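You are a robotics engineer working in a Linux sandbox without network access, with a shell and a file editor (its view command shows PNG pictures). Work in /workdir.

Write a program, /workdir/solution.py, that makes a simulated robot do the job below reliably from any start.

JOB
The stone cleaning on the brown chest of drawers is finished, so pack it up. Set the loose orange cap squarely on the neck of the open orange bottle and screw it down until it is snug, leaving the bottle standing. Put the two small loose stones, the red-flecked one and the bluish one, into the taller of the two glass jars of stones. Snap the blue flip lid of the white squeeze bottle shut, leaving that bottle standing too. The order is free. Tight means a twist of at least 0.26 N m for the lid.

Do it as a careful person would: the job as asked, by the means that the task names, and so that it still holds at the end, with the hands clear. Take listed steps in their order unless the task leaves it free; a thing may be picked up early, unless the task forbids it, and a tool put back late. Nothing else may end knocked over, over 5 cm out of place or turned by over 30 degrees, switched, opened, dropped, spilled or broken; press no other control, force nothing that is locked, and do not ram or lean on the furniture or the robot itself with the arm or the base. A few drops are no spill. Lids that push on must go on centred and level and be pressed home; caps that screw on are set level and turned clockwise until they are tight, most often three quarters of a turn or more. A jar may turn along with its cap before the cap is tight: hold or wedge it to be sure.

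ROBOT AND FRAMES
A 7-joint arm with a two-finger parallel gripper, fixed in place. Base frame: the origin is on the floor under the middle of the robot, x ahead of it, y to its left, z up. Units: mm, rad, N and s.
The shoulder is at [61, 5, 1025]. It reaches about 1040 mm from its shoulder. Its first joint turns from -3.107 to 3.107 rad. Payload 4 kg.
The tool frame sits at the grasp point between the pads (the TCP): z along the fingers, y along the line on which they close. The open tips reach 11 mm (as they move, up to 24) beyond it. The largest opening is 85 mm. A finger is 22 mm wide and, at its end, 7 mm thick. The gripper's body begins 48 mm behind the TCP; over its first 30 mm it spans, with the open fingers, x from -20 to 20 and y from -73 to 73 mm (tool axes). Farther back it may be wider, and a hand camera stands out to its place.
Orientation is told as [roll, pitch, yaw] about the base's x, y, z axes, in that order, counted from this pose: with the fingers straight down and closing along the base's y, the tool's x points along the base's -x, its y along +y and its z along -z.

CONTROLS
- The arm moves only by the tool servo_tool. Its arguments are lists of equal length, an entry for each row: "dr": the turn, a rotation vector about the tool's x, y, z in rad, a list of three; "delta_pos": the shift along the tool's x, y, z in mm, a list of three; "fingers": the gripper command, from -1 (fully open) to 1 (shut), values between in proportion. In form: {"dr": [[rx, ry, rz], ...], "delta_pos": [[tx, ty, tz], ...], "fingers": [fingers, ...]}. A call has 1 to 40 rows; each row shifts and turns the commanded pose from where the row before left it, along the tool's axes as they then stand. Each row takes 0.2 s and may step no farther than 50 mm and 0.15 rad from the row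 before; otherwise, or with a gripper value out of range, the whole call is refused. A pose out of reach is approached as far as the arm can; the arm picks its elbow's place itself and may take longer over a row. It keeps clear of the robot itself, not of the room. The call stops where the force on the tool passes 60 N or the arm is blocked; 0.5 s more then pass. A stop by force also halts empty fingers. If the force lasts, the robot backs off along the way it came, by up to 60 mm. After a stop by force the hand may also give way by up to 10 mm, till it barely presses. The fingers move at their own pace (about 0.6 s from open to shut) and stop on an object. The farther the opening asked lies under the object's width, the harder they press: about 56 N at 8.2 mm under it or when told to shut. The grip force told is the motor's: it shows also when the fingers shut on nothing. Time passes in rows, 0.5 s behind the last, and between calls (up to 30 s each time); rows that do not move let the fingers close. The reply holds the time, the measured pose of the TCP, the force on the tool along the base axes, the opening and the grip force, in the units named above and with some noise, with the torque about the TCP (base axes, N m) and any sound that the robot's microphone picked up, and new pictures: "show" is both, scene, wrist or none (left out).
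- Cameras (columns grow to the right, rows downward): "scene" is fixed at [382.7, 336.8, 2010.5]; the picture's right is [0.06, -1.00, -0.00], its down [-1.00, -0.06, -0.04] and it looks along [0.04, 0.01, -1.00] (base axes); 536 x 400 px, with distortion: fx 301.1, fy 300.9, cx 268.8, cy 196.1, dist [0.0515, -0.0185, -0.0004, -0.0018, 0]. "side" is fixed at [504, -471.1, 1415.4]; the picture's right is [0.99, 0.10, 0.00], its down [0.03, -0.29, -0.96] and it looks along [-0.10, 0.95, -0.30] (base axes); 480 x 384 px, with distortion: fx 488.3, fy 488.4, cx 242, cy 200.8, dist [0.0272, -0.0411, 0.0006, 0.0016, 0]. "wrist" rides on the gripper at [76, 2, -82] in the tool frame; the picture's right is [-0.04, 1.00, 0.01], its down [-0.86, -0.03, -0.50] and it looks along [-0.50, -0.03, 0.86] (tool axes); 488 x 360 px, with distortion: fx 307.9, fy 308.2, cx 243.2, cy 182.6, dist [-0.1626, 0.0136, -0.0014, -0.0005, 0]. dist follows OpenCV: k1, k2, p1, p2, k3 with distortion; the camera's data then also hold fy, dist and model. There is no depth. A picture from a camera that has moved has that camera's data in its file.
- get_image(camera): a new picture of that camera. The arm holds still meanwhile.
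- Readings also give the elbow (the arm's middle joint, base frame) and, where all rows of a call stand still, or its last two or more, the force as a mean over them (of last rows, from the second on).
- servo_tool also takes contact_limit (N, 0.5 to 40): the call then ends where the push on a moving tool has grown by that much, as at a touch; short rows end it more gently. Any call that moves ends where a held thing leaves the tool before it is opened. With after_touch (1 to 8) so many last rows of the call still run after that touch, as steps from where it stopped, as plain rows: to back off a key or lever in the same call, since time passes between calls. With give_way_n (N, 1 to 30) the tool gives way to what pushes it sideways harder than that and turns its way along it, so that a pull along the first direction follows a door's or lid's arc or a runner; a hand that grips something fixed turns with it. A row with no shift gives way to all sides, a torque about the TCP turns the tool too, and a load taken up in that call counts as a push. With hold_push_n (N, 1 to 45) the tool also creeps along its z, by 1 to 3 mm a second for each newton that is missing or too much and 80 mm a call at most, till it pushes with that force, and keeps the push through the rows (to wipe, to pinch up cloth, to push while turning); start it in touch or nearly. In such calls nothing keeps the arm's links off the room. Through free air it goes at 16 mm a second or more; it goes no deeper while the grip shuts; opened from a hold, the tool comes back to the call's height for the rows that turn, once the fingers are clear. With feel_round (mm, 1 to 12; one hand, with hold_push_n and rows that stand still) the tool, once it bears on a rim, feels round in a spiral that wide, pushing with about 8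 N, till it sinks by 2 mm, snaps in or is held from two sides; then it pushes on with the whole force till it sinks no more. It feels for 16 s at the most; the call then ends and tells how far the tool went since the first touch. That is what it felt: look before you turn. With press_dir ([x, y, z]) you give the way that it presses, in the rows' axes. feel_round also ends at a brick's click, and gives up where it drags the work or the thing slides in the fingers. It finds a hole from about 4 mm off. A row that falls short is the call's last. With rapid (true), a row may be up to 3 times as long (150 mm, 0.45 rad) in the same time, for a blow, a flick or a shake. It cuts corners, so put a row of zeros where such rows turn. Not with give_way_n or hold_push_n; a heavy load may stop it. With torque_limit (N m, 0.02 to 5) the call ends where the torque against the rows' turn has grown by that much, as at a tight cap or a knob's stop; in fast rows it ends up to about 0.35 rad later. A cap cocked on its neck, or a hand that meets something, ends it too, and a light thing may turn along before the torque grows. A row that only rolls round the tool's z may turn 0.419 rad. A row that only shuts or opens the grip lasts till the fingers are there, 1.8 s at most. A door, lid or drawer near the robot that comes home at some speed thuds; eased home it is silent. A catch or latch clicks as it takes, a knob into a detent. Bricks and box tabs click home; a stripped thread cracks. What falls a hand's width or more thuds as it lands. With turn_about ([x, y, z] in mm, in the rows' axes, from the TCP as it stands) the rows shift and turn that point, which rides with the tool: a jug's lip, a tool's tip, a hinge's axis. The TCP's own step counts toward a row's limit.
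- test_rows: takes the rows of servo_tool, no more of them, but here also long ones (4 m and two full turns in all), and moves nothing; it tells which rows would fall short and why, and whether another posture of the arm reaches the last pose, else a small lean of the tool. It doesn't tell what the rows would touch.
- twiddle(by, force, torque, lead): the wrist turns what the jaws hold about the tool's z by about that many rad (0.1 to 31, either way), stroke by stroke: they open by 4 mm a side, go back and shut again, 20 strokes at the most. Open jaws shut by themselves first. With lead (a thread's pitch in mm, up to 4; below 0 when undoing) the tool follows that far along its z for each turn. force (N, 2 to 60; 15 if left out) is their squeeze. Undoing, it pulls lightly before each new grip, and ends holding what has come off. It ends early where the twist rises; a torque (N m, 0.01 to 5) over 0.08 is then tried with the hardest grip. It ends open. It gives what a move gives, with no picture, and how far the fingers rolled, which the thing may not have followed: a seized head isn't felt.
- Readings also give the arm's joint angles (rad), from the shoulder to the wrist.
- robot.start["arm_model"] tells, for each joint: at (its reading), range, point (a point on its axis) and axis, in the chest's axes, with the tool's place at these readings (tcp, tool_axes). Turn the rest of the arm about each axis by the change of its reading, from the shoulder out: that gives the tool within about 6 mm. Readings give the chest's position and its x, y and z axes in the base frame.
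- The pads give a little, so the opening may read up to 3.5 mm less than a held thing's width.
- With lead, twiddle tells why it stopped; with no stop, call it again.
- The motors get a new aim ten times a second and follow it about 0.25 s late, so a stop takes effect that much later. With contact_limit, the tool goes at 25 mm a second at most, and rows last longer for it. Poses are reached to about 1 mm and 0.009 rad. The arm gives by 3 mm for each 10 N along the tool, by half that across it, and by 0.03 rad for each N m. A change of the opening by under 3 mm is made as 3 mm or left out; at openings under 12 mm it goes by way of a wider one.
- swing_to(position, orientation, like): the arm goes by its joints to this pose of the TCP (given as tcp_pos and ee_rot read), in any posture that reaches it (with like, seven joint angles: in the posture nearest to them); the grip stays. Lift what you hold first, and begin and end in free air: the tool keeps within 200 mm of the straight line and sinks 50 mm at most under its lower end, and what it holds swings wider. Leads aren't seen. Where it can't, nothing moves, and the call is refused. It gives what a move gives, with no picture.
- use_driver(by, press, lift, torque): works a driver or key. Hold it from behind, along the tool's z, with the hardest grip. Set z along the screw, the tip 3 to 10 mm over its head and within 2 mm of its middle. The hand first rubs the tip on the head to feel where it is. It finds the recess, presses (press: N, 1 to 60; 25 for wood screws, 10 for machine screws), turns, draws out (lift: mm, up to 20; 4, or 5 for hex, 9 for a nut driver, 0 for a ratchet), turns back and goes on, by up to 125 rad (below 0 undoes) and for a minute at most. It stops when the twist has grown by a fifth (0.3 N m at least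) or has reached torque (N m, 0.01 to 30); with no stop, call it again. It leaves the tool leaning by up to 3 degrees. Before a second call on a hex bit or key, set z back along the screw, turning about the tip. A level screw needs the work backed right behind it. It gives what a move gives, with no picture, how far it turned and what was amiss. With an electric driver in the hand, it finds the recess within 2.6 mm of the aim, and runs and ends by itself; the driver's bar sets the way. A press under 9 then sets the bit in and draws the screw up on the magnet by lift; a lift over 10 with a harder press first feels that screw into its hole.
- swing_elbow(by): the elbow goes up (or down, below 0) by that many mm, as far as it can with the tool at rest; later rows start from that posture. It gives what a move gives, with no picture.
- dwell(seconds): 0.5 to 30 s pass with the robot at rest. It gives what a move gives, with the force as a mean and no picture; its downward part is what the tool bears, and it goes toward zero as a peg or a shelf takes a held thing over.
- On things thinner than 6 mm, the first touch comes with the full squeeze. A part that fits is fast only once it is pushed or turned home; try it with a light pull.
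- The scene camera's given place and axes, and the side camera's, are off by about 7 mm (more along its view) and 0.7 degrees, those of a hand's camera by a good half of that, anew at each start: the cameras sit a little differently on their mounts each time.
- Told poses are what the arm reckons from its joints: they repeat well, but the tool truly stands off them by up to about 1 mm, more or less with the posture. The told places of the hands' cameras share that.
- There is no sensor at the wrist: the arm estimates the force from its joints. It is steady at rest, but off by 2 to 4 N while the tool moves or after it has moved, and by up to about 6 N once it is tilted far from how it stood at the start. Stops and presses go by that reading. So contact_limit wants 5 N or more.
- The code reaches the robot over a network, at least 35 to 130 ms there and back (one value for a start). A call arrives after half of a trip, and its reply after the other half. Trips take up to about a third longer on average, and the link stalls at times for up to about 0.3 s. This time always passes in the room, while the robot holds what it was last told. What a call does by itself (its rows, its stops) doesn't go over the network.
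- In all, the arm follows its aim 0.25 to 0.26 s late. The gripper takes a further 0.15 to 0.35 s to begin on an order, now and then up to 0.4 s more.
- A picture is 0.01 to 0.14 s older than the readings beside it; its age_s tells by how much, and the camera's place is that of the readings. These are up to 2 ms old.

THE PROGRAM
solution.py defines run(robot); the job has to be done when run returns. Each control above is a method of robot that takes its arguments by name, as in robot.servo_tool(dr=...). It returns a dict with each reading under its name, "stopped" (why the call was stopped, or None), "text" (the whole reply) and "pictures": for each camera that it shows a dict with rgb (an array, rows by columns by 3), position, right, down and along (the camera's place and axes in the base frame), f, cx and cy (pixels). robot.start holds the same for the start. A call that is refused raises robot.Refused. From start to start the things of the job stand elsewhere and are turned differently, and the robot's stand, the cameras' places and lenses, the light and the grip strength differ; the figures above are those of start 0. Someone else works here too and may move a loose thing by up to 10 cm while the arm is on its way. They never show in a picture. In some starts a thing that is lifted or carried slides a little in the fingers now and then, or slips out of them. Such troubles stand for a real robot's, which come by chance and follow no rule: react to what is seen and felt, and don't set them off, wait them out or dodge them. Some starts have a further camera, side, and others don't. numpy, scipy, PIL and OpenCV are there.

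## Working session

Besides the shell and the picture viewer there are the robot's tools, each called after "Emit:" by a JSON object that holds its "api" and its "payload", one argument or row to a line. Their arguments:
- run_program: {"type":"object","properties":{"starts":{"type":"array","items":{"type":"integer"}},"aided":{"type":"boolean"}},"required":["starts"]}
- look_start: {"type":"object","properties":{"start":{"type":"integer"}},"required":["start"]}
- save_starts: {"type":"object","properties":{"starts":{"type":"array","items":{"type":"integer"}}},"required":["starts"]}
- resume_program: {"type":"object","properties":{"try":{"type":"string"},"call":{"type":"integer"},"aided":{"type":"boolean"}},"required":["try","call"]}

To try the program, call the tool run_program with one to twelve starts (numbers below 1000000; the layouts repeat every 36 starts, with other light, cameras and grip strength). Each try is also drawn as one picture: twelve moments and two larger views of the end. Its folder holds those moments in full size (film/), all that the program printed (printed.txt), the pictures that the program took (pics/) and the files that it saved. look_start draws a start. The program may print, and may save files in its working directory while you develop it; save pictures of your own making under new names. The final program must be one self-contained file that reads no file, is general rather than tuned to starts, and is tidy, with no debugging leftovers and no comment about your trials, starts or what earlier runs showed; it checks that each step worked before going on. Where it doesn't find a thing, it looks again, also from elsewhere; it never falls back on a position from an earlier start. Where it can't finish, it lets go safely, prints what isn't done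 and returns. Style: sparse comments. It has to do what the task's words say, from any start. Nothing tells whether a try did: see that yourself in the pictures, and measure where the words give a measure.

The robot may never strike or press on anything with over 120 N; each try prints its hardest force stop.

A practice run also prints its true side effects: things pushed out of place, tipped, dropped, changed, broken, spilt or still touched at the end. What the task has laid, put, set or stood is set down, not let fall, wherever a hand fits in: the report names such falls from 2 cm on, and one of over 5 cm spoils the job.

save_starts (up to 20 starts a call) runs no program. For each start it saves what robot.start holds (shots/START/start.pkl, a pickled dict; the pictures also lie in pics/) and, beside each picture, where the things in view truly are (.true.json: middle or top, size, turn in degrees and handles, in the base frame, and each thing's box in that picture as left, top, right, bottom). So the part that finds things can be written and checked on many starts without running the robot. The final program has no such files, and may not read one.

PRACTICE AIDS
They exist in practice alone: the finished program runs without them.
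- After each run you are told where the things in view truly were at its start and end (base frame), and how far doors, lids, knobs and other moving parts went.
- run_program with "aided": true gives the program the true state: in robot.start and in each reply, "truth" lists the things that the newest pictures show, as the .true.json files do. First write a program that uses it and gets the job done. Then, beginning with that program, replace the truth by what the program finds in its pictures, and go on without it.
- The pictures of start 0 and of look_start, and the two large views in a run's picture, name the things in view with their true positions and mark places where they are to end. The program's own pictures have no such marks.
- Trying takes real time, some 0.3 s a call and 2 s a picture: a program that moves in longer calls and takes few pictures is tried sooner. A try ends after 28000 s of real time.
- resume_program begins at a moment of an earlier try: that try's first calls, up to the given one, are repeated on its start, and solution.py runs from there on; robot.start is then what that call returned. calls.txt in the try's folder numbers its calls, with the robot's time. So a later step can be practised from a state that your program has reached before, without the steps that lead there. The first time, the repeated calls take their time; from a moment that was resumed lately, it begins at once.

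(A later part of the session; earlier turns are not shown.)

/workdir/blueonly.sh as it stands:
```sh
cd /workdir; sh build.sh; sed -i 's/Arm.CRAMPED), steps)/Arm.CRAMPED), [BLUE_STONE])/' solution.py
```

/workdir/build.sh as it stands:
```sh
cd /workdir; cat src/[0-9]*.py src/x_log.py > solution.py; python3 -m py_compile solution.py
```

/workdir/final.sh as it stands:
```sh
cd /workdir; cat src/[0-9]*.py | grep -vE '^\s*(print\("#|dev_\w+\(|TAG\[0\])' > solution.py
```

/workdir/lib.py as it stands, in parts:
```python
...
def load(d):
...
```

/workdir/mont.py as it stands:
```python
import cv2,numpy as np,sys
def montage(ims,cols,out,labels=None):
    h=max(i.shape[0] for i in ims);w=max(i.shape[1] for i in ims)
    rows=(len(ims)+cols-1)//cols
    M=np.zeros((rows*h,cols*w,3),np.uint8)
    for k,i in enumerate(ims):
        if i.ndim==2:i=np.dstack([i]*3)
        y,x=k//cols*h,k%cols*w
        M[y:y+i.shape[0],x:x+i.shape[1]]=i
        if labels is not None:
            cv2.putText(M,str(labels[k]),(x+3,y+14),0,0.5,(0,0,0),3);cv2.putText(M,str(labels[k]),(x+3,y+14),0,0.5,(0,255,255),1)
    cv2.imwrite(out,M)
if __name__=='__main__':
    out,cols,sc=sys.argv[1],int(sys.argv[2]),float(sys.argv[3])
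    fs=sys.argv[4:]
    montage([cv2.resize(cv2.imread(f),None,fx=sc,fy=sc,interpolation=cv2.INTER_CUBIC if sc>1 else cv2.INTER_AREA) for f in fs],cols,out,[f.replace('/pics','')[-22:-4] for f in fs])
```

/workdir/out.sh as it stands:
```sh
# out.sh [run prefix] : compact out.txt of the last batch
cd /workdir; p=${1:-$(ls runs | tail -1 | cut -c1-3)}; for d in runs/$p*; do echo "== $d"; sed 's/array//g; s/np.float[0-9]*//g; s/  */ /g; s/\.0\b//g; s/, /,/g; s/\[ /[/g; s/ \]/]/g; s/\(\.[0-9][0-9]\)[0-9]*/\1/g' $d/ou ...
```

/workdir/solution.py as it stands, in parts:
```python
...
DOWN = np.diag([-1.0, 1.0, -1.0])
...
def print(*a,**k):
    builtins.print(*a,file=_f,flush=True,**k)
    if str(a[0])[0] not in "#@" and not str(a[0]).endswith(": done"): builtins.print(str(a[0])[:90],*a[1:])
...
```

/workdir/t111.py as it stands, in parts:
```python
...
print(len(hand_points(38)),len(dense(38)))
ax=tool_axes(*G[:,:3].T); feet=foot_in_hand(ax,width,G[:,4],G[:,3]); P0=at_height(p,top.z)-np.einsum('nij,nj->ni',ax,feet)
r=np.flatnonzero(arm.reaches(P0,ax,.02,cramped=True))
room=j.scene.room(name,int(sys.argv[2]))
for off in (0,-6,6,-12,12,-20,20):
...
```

Emit:
{"api": "run_program", "payload": {
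  "starts": [31,67],
  "aided": true
}}

```text
start 31: the program ran to its end; ended at 173 s after 63 calls; force stops 0; side effects: none; picture: runs/046_start31/film.png
truly, at the start (base frame, mm): cleaner bottle middle [317.0, 168.0, 862.0], turned -76.0 degrees; jasper stone middle [329.0, 301.0, 756.0], turned -1.0 degrees; tall jar middle [467.0, 244.0, 856.0], turned -171.0 degrees; sodalite stone middle [635.0, 310.0, 756.0], turned -171.0 degrees; cream cleanser flip lid middle [435.0, -144.0, 968.0], turned to 127.1 degrees (shut 0.0, open 150.0); cream cleanser middle [435.0, -109.0, 850.0], turned -179.0 degrees; field stone middle [499.0, -20.0, 841.0], turned 58.0 degrees; field stone middle [497.0, -19.0, 815.0], turned -169.0 degrees; short jar middle [498.0, -17.0, 826.0], turned 169.0 degrees; baseball glove middle [490.0, -276.0, 818.0], turned -179.0 degrees; field stone middle [496.0, -16.0, 789.0], turned 9.0 degrees; lid middle [371.0, 4.0, 758.0], turned -178.0 degrees; field stone middle [498.0, -16.0, 763.0], turned -165.0 degrees
truly, at the end (base frame, mm): cleaner bottle middle [317.0, 168.0, 862.0], turned -76.0 degrees; jasper stone middle [329.0, 301.0, 756.0], turned -1.0 degrees; tall jar middle [467.0, 244.0, 856.0], turned -171.0 degrees; sodalite stone middle [493.0, 272.0, 764.0], turned 69.0 degrees; cream cleanser flip lid middle [435.0, -144.0, 968.0], turned to 127.1 degrees (shut 0.0, open 150.0); field stone middle [467.0, 245.0, 893.0], turned -49.0 degrees; field stone middle [464.0, 240.0, 867.0], turned -14.0 degrees; field stone middle [469.0, 244.0, 841.0], turned -101.0 degrees; field stone middle [462.0, 242.0, 815.0], turned -162.0 degrees; field stone middle [465.0, 242.0, 789.0], turned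 -175.0 degrees; mounted sketch middle [618.0, 126.0, 884.0], turned -95.0 degrees; sock rabbit middle [532.0, 402.0, 873.0], turned -92.0 degrees; field stone middle [468.0, 243.0, 763.0], turned 52.0 degrees; field stone middle [499.0, -20.0, 841.0], turned 58.0 degrees; wooden urn middle [403.0, 457.0, 836.0], turned 161.0 degrees; short jar middle [498.0, -17.0, 826.0], turned 169.0 degrees
truly, parts that move: cream cleanser flip lid turns from 0 (shut) to 150 (open) degrees: 127.1 at the start, 127.1 to 127.1 on the way, 127.1 at the end
orange cap: NOT done
red-flecked stone: NOT done
flip lid: NOT done

start 67: the program ran to its end; ended at 515 s after 183 calls; force stops 0; side effects: none; picture: runs/046_start67/film.png
truly, at the start (base frame, mm): cleaner bottle middle [317.0, 168.0, 862.0], turned -76.0 degrees; jasper stone middle [329.0, 301.0, 756.0], turned -1.0 degrees; tall jar middle [467.0, 244.0, 856.0], turned -171.0 degrees; sodalite stone middle [635.0, 310.0, 756.0], turned -171.0 degrees; cream cleanser flip lid middle [435.0, -144.0, 968.0], turned to 127.1 degrees (shut 0.0, open 150.0); field stone middle [468.0, 245.0, 893.0], turned -49.0 degrees; field stone middle [465.0, 240.0, 867.0], turned -14.0 degrees; field stone middle [469.0, 244.0, 841.0], turned -101.0 degrees; field stone middle [462.0, 242.0, 815.0], turned -162.0 degrees; mounted sketch middle [618.0, 126.0, 884.0], turned -95.0 degrees; field stone middle [466.0, 242.0, 789.0], turned -175.0 degrees; field stone middle [499.0, -20.0, 841.0], turned 58.0 degrees; sock rabbit middle [532.0, 402.0, 873.0], turned -92.0 degrees; field stone middle [468.0, 243.0, 763.0], turned 52.0 degrees
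truly, at the end (base frame, mm): cleaner bottle middle [317.0, 168.0, 862.0], turned -76.0 degrees; jasper stone middle [329.0, 301.0, 756.0], turned -1.0 degrees; tall jar middle [467.0, 244.0, 856.0], turned -171.0 degrees; sodalite stone middle [471.0, 237.0, 916.0], turned 63.0 degrees; cream cleanser flip lid middle [435.0, -144.0, 968.0], turned to 127.1 degrees (shut 0.0, open 150.0); field stone middle [468.0, 245.0, 893.0], turned -49.0 degrees; field stone middle [465.0, 240.0, 867.0], turned -14.0 degrees; field stone middle [469.0, 244.0, 841.0], turned -101.0 degrees; field stone middle [462.0, 242.0, 815.0], turned -162.0 degrees; field stone middle [466.0, 242.0, 789.0], turned -175.0 degrees; mounted sketch middle [618.0, 126.0, 884.0], turned -95.0 degrees; sock rabbit middle [539.0, 397.0, 873.0], turned -81.0 degrees; field stone middle [468.0, 243.0, 763.0], turned 52.0 degrees; field stone middle [499.0, -20.0, 841.0], turned 58.0 degrees; wooden urn middle [403.0, 457.0, 836.0], turned 161.0 degrees; short jar middle [498.0, -17.0, 826.0], turned 169.0 degrees
truly, parts that move: cream cleanser flip lid turns from 0 (shut) to 150 (open) degrees: 127.1 at the start, 127.1 to 127.1 on the way, 127.1 at the end; piano key c eight slides from 0 (shut) to 9 (open) mm: -0 at the start, -0 to -0 on the way, -0 at the end; piano key a sharp seven slides from 0 (shut) to 9 (open) mm: -0 at the start, -0 to -0 on the way, -0 at the end; piano key b seven slides from 0 (shut) to 9 (open) mm: -0 at the start, -0 to -0 on the way, -0 at the end
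bluish stone: the hand did not get down to it
bluish stone: the hand did not get down to it
bluish stone: the hand did not get down to it
orange cap: NOT done
red-flecked stone: NOT done
flip lid: NOT done
```

```bash
cd /workdir && cp solution_042.py solution.py; sh out.sh 046 | grep -E '==|plan.*[0-9]$|give|offset|touch|width|stone:|@ z' ; cat > t112.py <<'EOF'
from lib import *
L=pickle.load(open(f'runs/{sys.argv[1]}/log.pkl','rb')); last={}
for i,(n,tag,k,o) in enumerate(L):
    if 'ee_rot' not in o: continue
    R=Rotation.from_euler('xyz',o['ee_rot']).as_matrix()@DOWN; ch=[]
    for t in o.get('truth') or []:
        if t['name'] in('sock rabbit','mounted sketch','tall jar','wooden urn'):
            v=np.r_[t['centre'][:2],t['yaw'],t['tilt']]
            if t['name'] in last and np.abs(v-last[t['name']]).max()>1.5: ch.append((t['name'],(v-last[t['name']]).tolist()))
            last[t['name']]=v
    if o['stopped'] or ch: print(i,np.array(o['tcp_pos']),(R[:,0]*100).round(),(R[:,2]*100).round(),o['ft_force'],o['moment'],k.get('contact_limit'),ch)
EOF
python3 t112.py 046_start67
```

```text
== runs/046_start31
@ z 0.75 [472. 190.] {red: 2,blu: 1,ora: 0,fli: 31,tal: 0}
# plan 38 -0.24 -0.93
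# plan 38 -0.24 1.29
# give 3
# offset [0. 0. 0.]
# touch -2.60 False
# width 27.7
red-flecked stone: NOT done
bluish stone: done
== runs/046_start67
@ z 1.75 [468. 190.] {red: 1,blu: 2,ora: 1,fli: 33,tal: 0}
# plan 38 -0.24 -1.05
# plan 38 -0.24 1.40
# give 3
# offset [0. 0. 0.]
bluish stone: the hand did not get down to it
@ z 1.75 [468. 190.] {red: 2,blu: 2,ora: 1,fli: 33,tal: 0}
# plan 38 -0.24 -1.12
# plan 38 -0.24 -0.07
# give 3
# offset [0. 0. 0.]
bluish stone: the hand did not get down to it
@ z 1.75 [468. 190.] {red: 2,blu: 3,ora: 1,fli: 33,tal: 0}
# plan 38 -0.24 -0.87
# give 3
# offset [0. 0. 0.]
bluish stone: the hand did not get down to it
@ z 1.75 [468. 190.] {red: 2,blu: 3,ora: 1,fli: 33,tal: 0}
# plan 38 -0.24 -0.71
# give 3
# offset [0. 0. 0.]
# touch -3.70 True
# width 27.7
red-flecked stone: NOT done
bluish stone: done
48 [632.3 312.9 789.6] [-96. -17. -23.] [ 25. -10. -96.] [-1.3, -2.9, 3.9] [0.57, 0.1, 0.25] 7 []
90 [632.3 312.3 793.6] [-97.  -9. -24.] [ 25.  -7. -97.] [-0.4, -2.0, -0.3] [0.06, -0.14, 0.12] 7 []
92 [ 611.4  327.2 1052.9] [-97.  -3. -23.] [ 24. -20. -95.] [-0.2, -1.2, -1.4] [-0.02, -0.07, 0.0] None [('sock rabbit', [2.0, -2.0, 3.0, 0.0])]
127 [631.6 312.  813.3] [-97.  -9. -23.] [ 24.  -8. -97.] [-0.1, -2.2, 1.4] [0.04, -0.01, 0.25] 9 [('sock rabbit', [3.0, -2.0, 5.0, 0.0])]
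129 [632.3 312.8 792.7] [-97.  -9. -24.] [ 24.  -7. -97.] [1.0, -3.1, 0.4] [0.5, 0.15, 0.09] 7 []
172 [635.3 314.3 774.1] [-94. -25. -24.] [ 27.  -8. -96.] [0.7, -2.8, 3.7] [0.24, 0.2, 0.17] 5 []
178 [460.9 241.2 946.1] [87. 50. -0.] [  -0.   -0. -100.] [0.4, -2.7, 3.1] [0.22, 0.22, 0.13] 5 []
```

```bash
cd /workdir && sed -i 's/^room=j.scene.room(name,int(sys.argv\[2\]))/room=Room(top,lambda g:j.scene.heights(g,name,int(sys.argv[2])),float(sys.argv[3]))/' t111.py && sed -i 's/^ax=tool_axes/if len(sys.argv)>4: G=combinations(around(120),np.arange(-8,9)*.05,np.arange(-4,5)*.05,[-4,0,4],[3]); G[:,4]-=12*np.abs(G[:,2])\nax=tool_axes/' t111.py; python3 t111.py p31 0 18 > v/o1 & python3 t111.py p31 0 18 fine > v/o2; wait; cat v/o1 v/o2
```

```text
536 2864
0 -1.0 -1.0 -1.0 [ 5.48 -0.16  0.1  -4.    1.8 ] [  82.   46. -162.] [  31. -125.  160.]
-6 0.3 0.3 0.3 [ 2.69  0.32 -0.15  4.    1.2 ] [ 14.  64. -51.] [31. 37. 80.]
6 -0.7 -0.7 -0.7 [ 5.48 -0.16  0.1   0.    1.8 ] [-14. -64. -51.] [34. 38. 76.]
-12 0.5 0.5 0.6 [ 2.78  0.4  -0.15  0.    1.2 ] [-14.  46. -95.] [ 57.  -4. 105.]
12 -1.5 -2.0 -1.8 [ 5.39 -0.16  0.    0.    3.  ] [-57. -21. -76.] [-20.  39. 101.]
-20 0.5 0.5 0.5 [ 2.78  0.32 -0.15  4.    1.2 ] [ 14. -70. -36.] [-35. -92.  45.]
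20 -1.0 -2.0 -2.0 [ 6.01 -0.48  0.1  -4.    1.8 ] [ 20. -46. -75.] [63. -1. 78.]
536 2864
0 0.8 0.8 0.8 [ 2.65  0.35 -0.2  -4.    0.6 ] [ 14.  62. -49.] [29. 36. 81.]
-6 1.7 0.2 1.2 [ 2.81  0.35 -0.2   4.    0.6 ] [ -13.  -37. -217.] [  56. -114.  207.]
6 -0.4 -0.4 -0.4 [ 5.43 -0.15  0.05 -4.    2.4 ] [ 103.   21. -112.] [  56. -115.  111.]
-12 1.7 1.7 1.7 [ 2.92  0.35 -0.2   4.    0.6 ] [ 14.  62. -32.] [16. 35. 63.]
12 1.1 -0.6 0.0 [ 6.06 -0.3   0.2   0.    0.6 ] [  54.  -46. -133.] [ 93. -19. 135.]
-20 1.2 -0.7 0.5 [ 2.86  0.35 -0.15  4.    1.2 ] [ 14.  70. -36.] [19. 37. 65.]
20 0.5 -1.8 -0.7 [ 6.06 -0.4   0.15  0.    1.2 ] [-14. -70. -36.] [17. 38. 65.]
```

```bash
cd /workdir; sh blueonly.sh
```

```text
(no output)
```

Emit:
{"api": "run_program", "payload": {
  "starts": [51,68,70,103],
  "aided": true
}}

```text
start 51: the program ran to its end; ended at 179 s after 62 calls; force stops 0; side effects: none; picture: runs/047_start51/film.png
truly, at the start (base frame, mm): cleaner bottle middle [423.0, -36.0, 1007.0], turned -13.0 degrees; jasper stone middle [387.0, 79.0, 885.0], turned -64.0 degrees; tall jar middle [584.0, 137.0, 1000.0], turned 168.0 degrees; sodalite stone middle [771.0, 204.0, 884.0], turned -164.0 degrees; cream cleanser flip lid middle [500.0, -304.0, 1102.0], turned to 124.3 degrees (shut 0.0, open 150.0); field stone middle [566.0, -83.0, 983.0], turned 29.0 degrees; field stone middle [566.0, -81.0, 953.0], turned 162.0 degrees; short jar middle [567.0, -80.0, 965.0], turned 141.0 degrees; lid middle [463.0, -135.0, 886.0], turned 173.0 degrees; field stone middle [566.0, -78.0, 923.0], turned -19.0 degrees; field stone middle [586.0, 139.0, 1044.0], turned -70.0 degrees; field stone middle [580.0, 134.0, 1013.0], turned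 -35.0 degrees; cream cleanser middle [502.0, -268.0, 979.0], turned 176.0 degrees; field stone middle [568.0, -79.0, 893.0], turned 167.0 degrees; field stone middle [587.0, 137.0, 983.0], turned -122.0 degrees; field stone middle [578.0, 138.0, 953.0], turned 176.0 degrees
truly, at the end (base frame, mm): cleaner bottle middle [423.0, -36.0, 1007.0], turned -13.0 degrees; jasper stone middle [387.0, 79.0, 885.0], turned -64.0 degrees; tall jar middle [584.0, 137.0, 1000.0], turned 168.0 degrees; sodalite stone middle [597.0, 183.0, 892.0], turned -16.0 degrees; cream cleanser flip lid middle [500.0, -304.0, 1102.0], turned to 124.3 degrees (shut 0.0, open 150.0); field stone middle [586.0, 138.0, 1044.0], turned -70.0 degrees; field stone middle [580.0, 134.0, 1013.0], turned -35.0 degrees; field stone middle [587.0, 137.0, 983.0], turned -122.0 degrees; field stone middle [578.0, 137.0, 953.0], turned 176.0 degrees; field stone middle [583.0, 136.0, 923.0], turned 164.0 degrees; mounted sketch middle [737.0, -14.0, 1031.0], turned -100.0 degrees; field stone middle [566.0, -83.0, 983.0], turned 29.0 degrees; sock rabbit middle [665.0, 303.0, 1001.0], turned -162.0 degrees; field stone middle [585.0, 136.0, 893.0], turned 30.0 degrees; field stone middle [566.0, -81.0, 953.0], turned 162.0 degrees; short jar middle [567.0, -80.0, 965.0], turned 141.0 degrees
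truly, parts that move: cream cleanser flip lid turns from 0 (shut) to 150 (open) degrees: 124.3 at the start, 124.3 to 124.3 on the way, 124.3 at the end
orange cap: NOT done
red-flecked stone: NOT done
flip lid: NOT done

start 68: the program ran to its end; ended at 182 s after 62 calls; force stops 0; side effects: none; picture: runs/047_start68/film.png
truly, at the start (base frame, mm): cleaner bottle middle [443.0, 185.0, 985.0], turned -106.0 degrees; jasper stone middle [427.0, 373.0, 864.0], turned 113.0 degrees; tall jar middle [588.0, 218.0, 978.0], turned -177.0 degrees; sodalite stone middle [720.0, 256.0, 863.0], turned -74.0 degrees; cream cleanser flip lid middle [511.0, -210.0, 1077.0], turned to 110.0 degrees (shut 0.0, open 150.0); field stone middle [581.0, 4.0, 962.0], turned 50.0 degrees; field stone middle [589.0, 220.0, 1022.0], turned -55.0 degrees; field stone middle [580.0, 5.0, 932.0], turned -177.0 degrees; short jar middle [581.0, 7.0, 944.0], turned 162.0 degrees; field stone middle [585.0, 214.0, 992.0], turned -20.0 degrees; field stone middle [579.0, 8.0, 902.0], turned 2.0 degrees; field stone middle [591.0, 218.0, 962.0], turned -107.0 degrees; mounted sketch middle [714.0, 45.0, 1013.0], turned -77.0 degrees; lid middle [454.0, 5.0, 865.0], turned 176.0 degrees; field stone middle [582.0, 217.0, 932.0], turned -169.0 degrees; field stone middle [581.0, 8.0, 871.0], turned -172.0 degrees
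truly, at the end (base frame, mm): cleaner bottle middle [443.0, 185.0, 985.0], turned -106.0 degrees; jasper stone middle [427.0, 373.0, 864.0], turned 113.0 degrees; tall jar middle [588.0, 218.0, 978.0], turned -177.0 degrees; sodalite stone middle [616.0, 255.0, 871.0], turned 130.0 degrees; cream cleanser flip lid middle [511.0, -210.0, 1077.0], turned to 110.0 degrees (shut 0.0, open 150.0); field stone middle [589.0, 220.0, 1022.0], turned -56.0 degrees; field stone middle [585.0, 214.0, 992.0], turned -20.0 degrees; field stone middle [591.0, 218.0, 962.0], turned -107.0 degrees; field stone middle [582.0, 217.0, 932.0], turned -169.0 degrees; field stone middle [587.0, 216.0, 902.0], turned 179.0 degrees; mounted sketch middle [714.0, 45.0, 1013.0], turned -77.0 degrees; field stone middle [581.0, 4.0, 962.0], turned 50.0 degrees; field stone middle [589.0, 217.0, 871.0], turned 46.0 degrees; field stone middle [580.0, 5.0, 932.0], turned -177.0 degrees; short jar middle [581.0, 7.0, 944.0], turned 162.0 degrees; field stone middle [579.0, 8.0, 902.0], turned 2.0 degrees
truly, parts that move: cream cleanser flip lid turns from 0 (shut) to 150 (open) degrees: 110 at the start, 110 to 110 on the way, 110 at the end
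orange cap: NOT done
red-flecked stone: NOT done
flip lid: NOT done

start 70: the program ran to its end; ended at 164 s after 61 calls; force stops 0; side effects: none; picture: runs/047_start70/film.png
truly, at the start (base frame, mm): cleaner bottle middle [346.0, 393.0, 978.0], turned 148.0 degrees; jasper stone middle [222.0, 418.0, 858.0], turned -113.0 degrees; tall jar middle [300.0, 529.0, 971.0], turned -94.0 degrees; sodalite stone middle [220.0, 602.0, 857.0], turned -89.0 degrees; cream cleanser flip lid middle [755.0, 512.0, 1077.0], turned to 122.4 degrees (shut 0.0, open 150.0)
truly, at the end (base frame, mm): cleaner bottle middle [346.0, 393.0, 978.0], turned 148.0 degrees; jasper stone middle [222.0, 418.0, 858.0], turned -113.0 degrees; tall jar middle [300.0, 529.0, 971.0], turned -94.0 degrees; sodalite stone middle [344.0, 536.0, 865.0], turned -123.0 degrees; cream cleanser flip lid middle [755.0, 512.0, 1077.0], turned to 122.4 degrees (shut 0.0, open 150.0); field stone middle [298.0, 530.0, 1014.0], turned 27.0 degrees; field stone middle [303.0, 526.0, 984.0], turned 63.0 degrees; field stone middle [300.0, 532.0, 955.0], turned -24.0 degrees; field stone middle [300.0, 523.0, 925.0], turned -86.0 degrees; mounted sketch middle [391.0, 668.0, 1004.0], turned -6.0 degrees; field stone middle [301.0, 528.0, 895.0], turned -98.0 degrees; field stone middle [301.0, 530.0, 865.0], turned 128.0 degrees; sock rabbit middle [80.0, 610.0, 985.0], turned -47.0 degrees; field stone middle [548.0, 503.0, 955.0], turned -163.0 degrees; short jar middle [548.0, 500.0, 937.0], turned -51.0 degrees; field stone middle [549.0, 501.0, 925.0], turned -30.0 degrees
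truly, parts that move: cream cleanser flip lid turns from 0 (shut) to 150 (open) degrees: 122.4 at the start, 122.4 to 122.4 on the way, 122.4 at the end
orange cap: NOT done
red-flecked stone: NOT done
flip lid: NOT done

start 103: the program ran to its end; ended at 174 s after 61 calls; force stops 0; side effects: none; picture: runs/047_start103/film.png
truly, at the start (base frame, mm): cleaner bottle middle [317.0, 168.0, 862.0], turned -76.0 degrees; jasper stone middle [329.0, 301.0, 756.0], turned -1.0 degrees; tall jar middle [467.0, 244.0, 856.0], turned -171.0 degrees; sodalite stone middle [635.0, 311.0, 756.0], turned -171.0 degrees; cream cleanser flip lid middle [435.0, -144.0, 968.0], turned to 127.1 degrees (shut 0.0, open 150.0); cream cleanser middle [435.0, -109.0, 850.0], turned -179.0 degrees; baseball glove middle [490.0, -276.0, 818.0], turned -179.0 degrees; field stone middle [499.0, -20.0, 841.0], turned 58.0 degrees; field stone middle [497.0, -19.0, 815.0], turned -169.0 degrees; short jar middle [498.0, -17.0, 826.0], turned 169.0 degrees; field stone middle [496.0, -16.0, 789.0], turned 9.0 degrees
truly, at the end (base frame, mm): cleaner bottle middle [317.0, 168.0, 862.0], turned -76.0 degrees; jasper stone middle [329.0, 301.0, 756.0], turned -1.0 degrees; tall jar middle [467.0, 244.0, 856.0], turned -171.0 degrees; sodalite stone middle [463.0, 258.0, 916.0], turned 12.0 degrees; cream cleanser flip lid middle [435.0, -144.0, 968.0], turned to 127.1 degrees (shut 0.0, open 150.0); field stone middle [468.0, 245.0, 893.0], turned -49.0 degrees; field stone middle [465.0, 240.0, 867.0], turned -14.0 degrees; field stone middle [469.0, 244.0, 841.0], turned -101.0 degrees; field stone middle [462.0, 242.0, 815.0], turned -162.0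 degrees; field stone middle [466.0, 242.0, 789.0], turned -175.0 degrees; mounted sketch middle [618.0, 126.0, 884.0], turned -95.0 degrees; sock rabbit middle [532.0, 402.0, 873.0], turned -92.0 degrees; field stone middle [468.0, 243.0, 763.0], turned 52.0 degrees; field stone middle [499.0, -20.0, 841.0], turned 58.0 degrees; wooden urn middle [403.0, 457.0, 836.0], turned 161.0 degrees; short jar middle [498.0, -17.0, 826.0], turned 169.0 degrees
truly, parts that move: cream cleanser flip lid turns from 0 (shut) to 150 (open) degrees: 127.1 at the start, 127.1 to 127.1 on the way, 127.1 at the end
orange cap: NOT done
red-flecked stone: NOT done
flip lid: NOT done
```

```bash
cd /workdir && cp solution_042.py solution.py; sh out.sh 047 | grep -E '==|plan.*[0-9]$|give|touch|width' | tr '\n' ' '; echo; for s in 51 68 70 103; do echo $s; python3 t112.py 047_start$s | grep -v ' 5 \[\]'; done
```

```text
== runs/047_start103 # plan 38 -0.24 1.37 # give 3 # touch -3.85 True # width 27.6 == runs/047_start51 # plan 52 -0.24 0.75 # plan 43 -0.24 1.82 # give 0 # touch -5.51 False # width 31.2 == runs/047_start68 # plan 51 -0.08 3.71 # plan 42 -0.08 5.76 # give 0 # touch -3.78 False # width 28.8 == runs/047_start70 # plan 51 -0.16 4.22 # plan 42 -0.16 6.04 # give 0 # touch -3.81 False # width 28.8 
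51
68
70
103
```

```bash
cd /workdir; cp -r src src_047; sh final.sh && python3 -m py_compile solution.py && python3 unused.py; awk 'length>120' solution.py | wc -l; grep -cE 'dev_|TAG|LAGS|truth|open\(|pickle|print\("#' solution.py; cp solution.py solution_048.py; python3 -c "
import random; random.seed(5)
for L in ([31,32,0,2,3,5,6,7,8,10,12,13],[14,16,18,19,20,21,22,23,24,25,27,28]): print([l+36*random.randrange(100,27000) for l in L])"
```

```text
undefined set()
0
0
[738427, 304952, 878616, 426530, 941619, 818069, 876390, 772747, 628856, 37810, 552864, 918949]
[297374, 769156, 64782, 188623, 137144, 442173, 556942, 294467, 452760, 645037, 123903, 680644]
```

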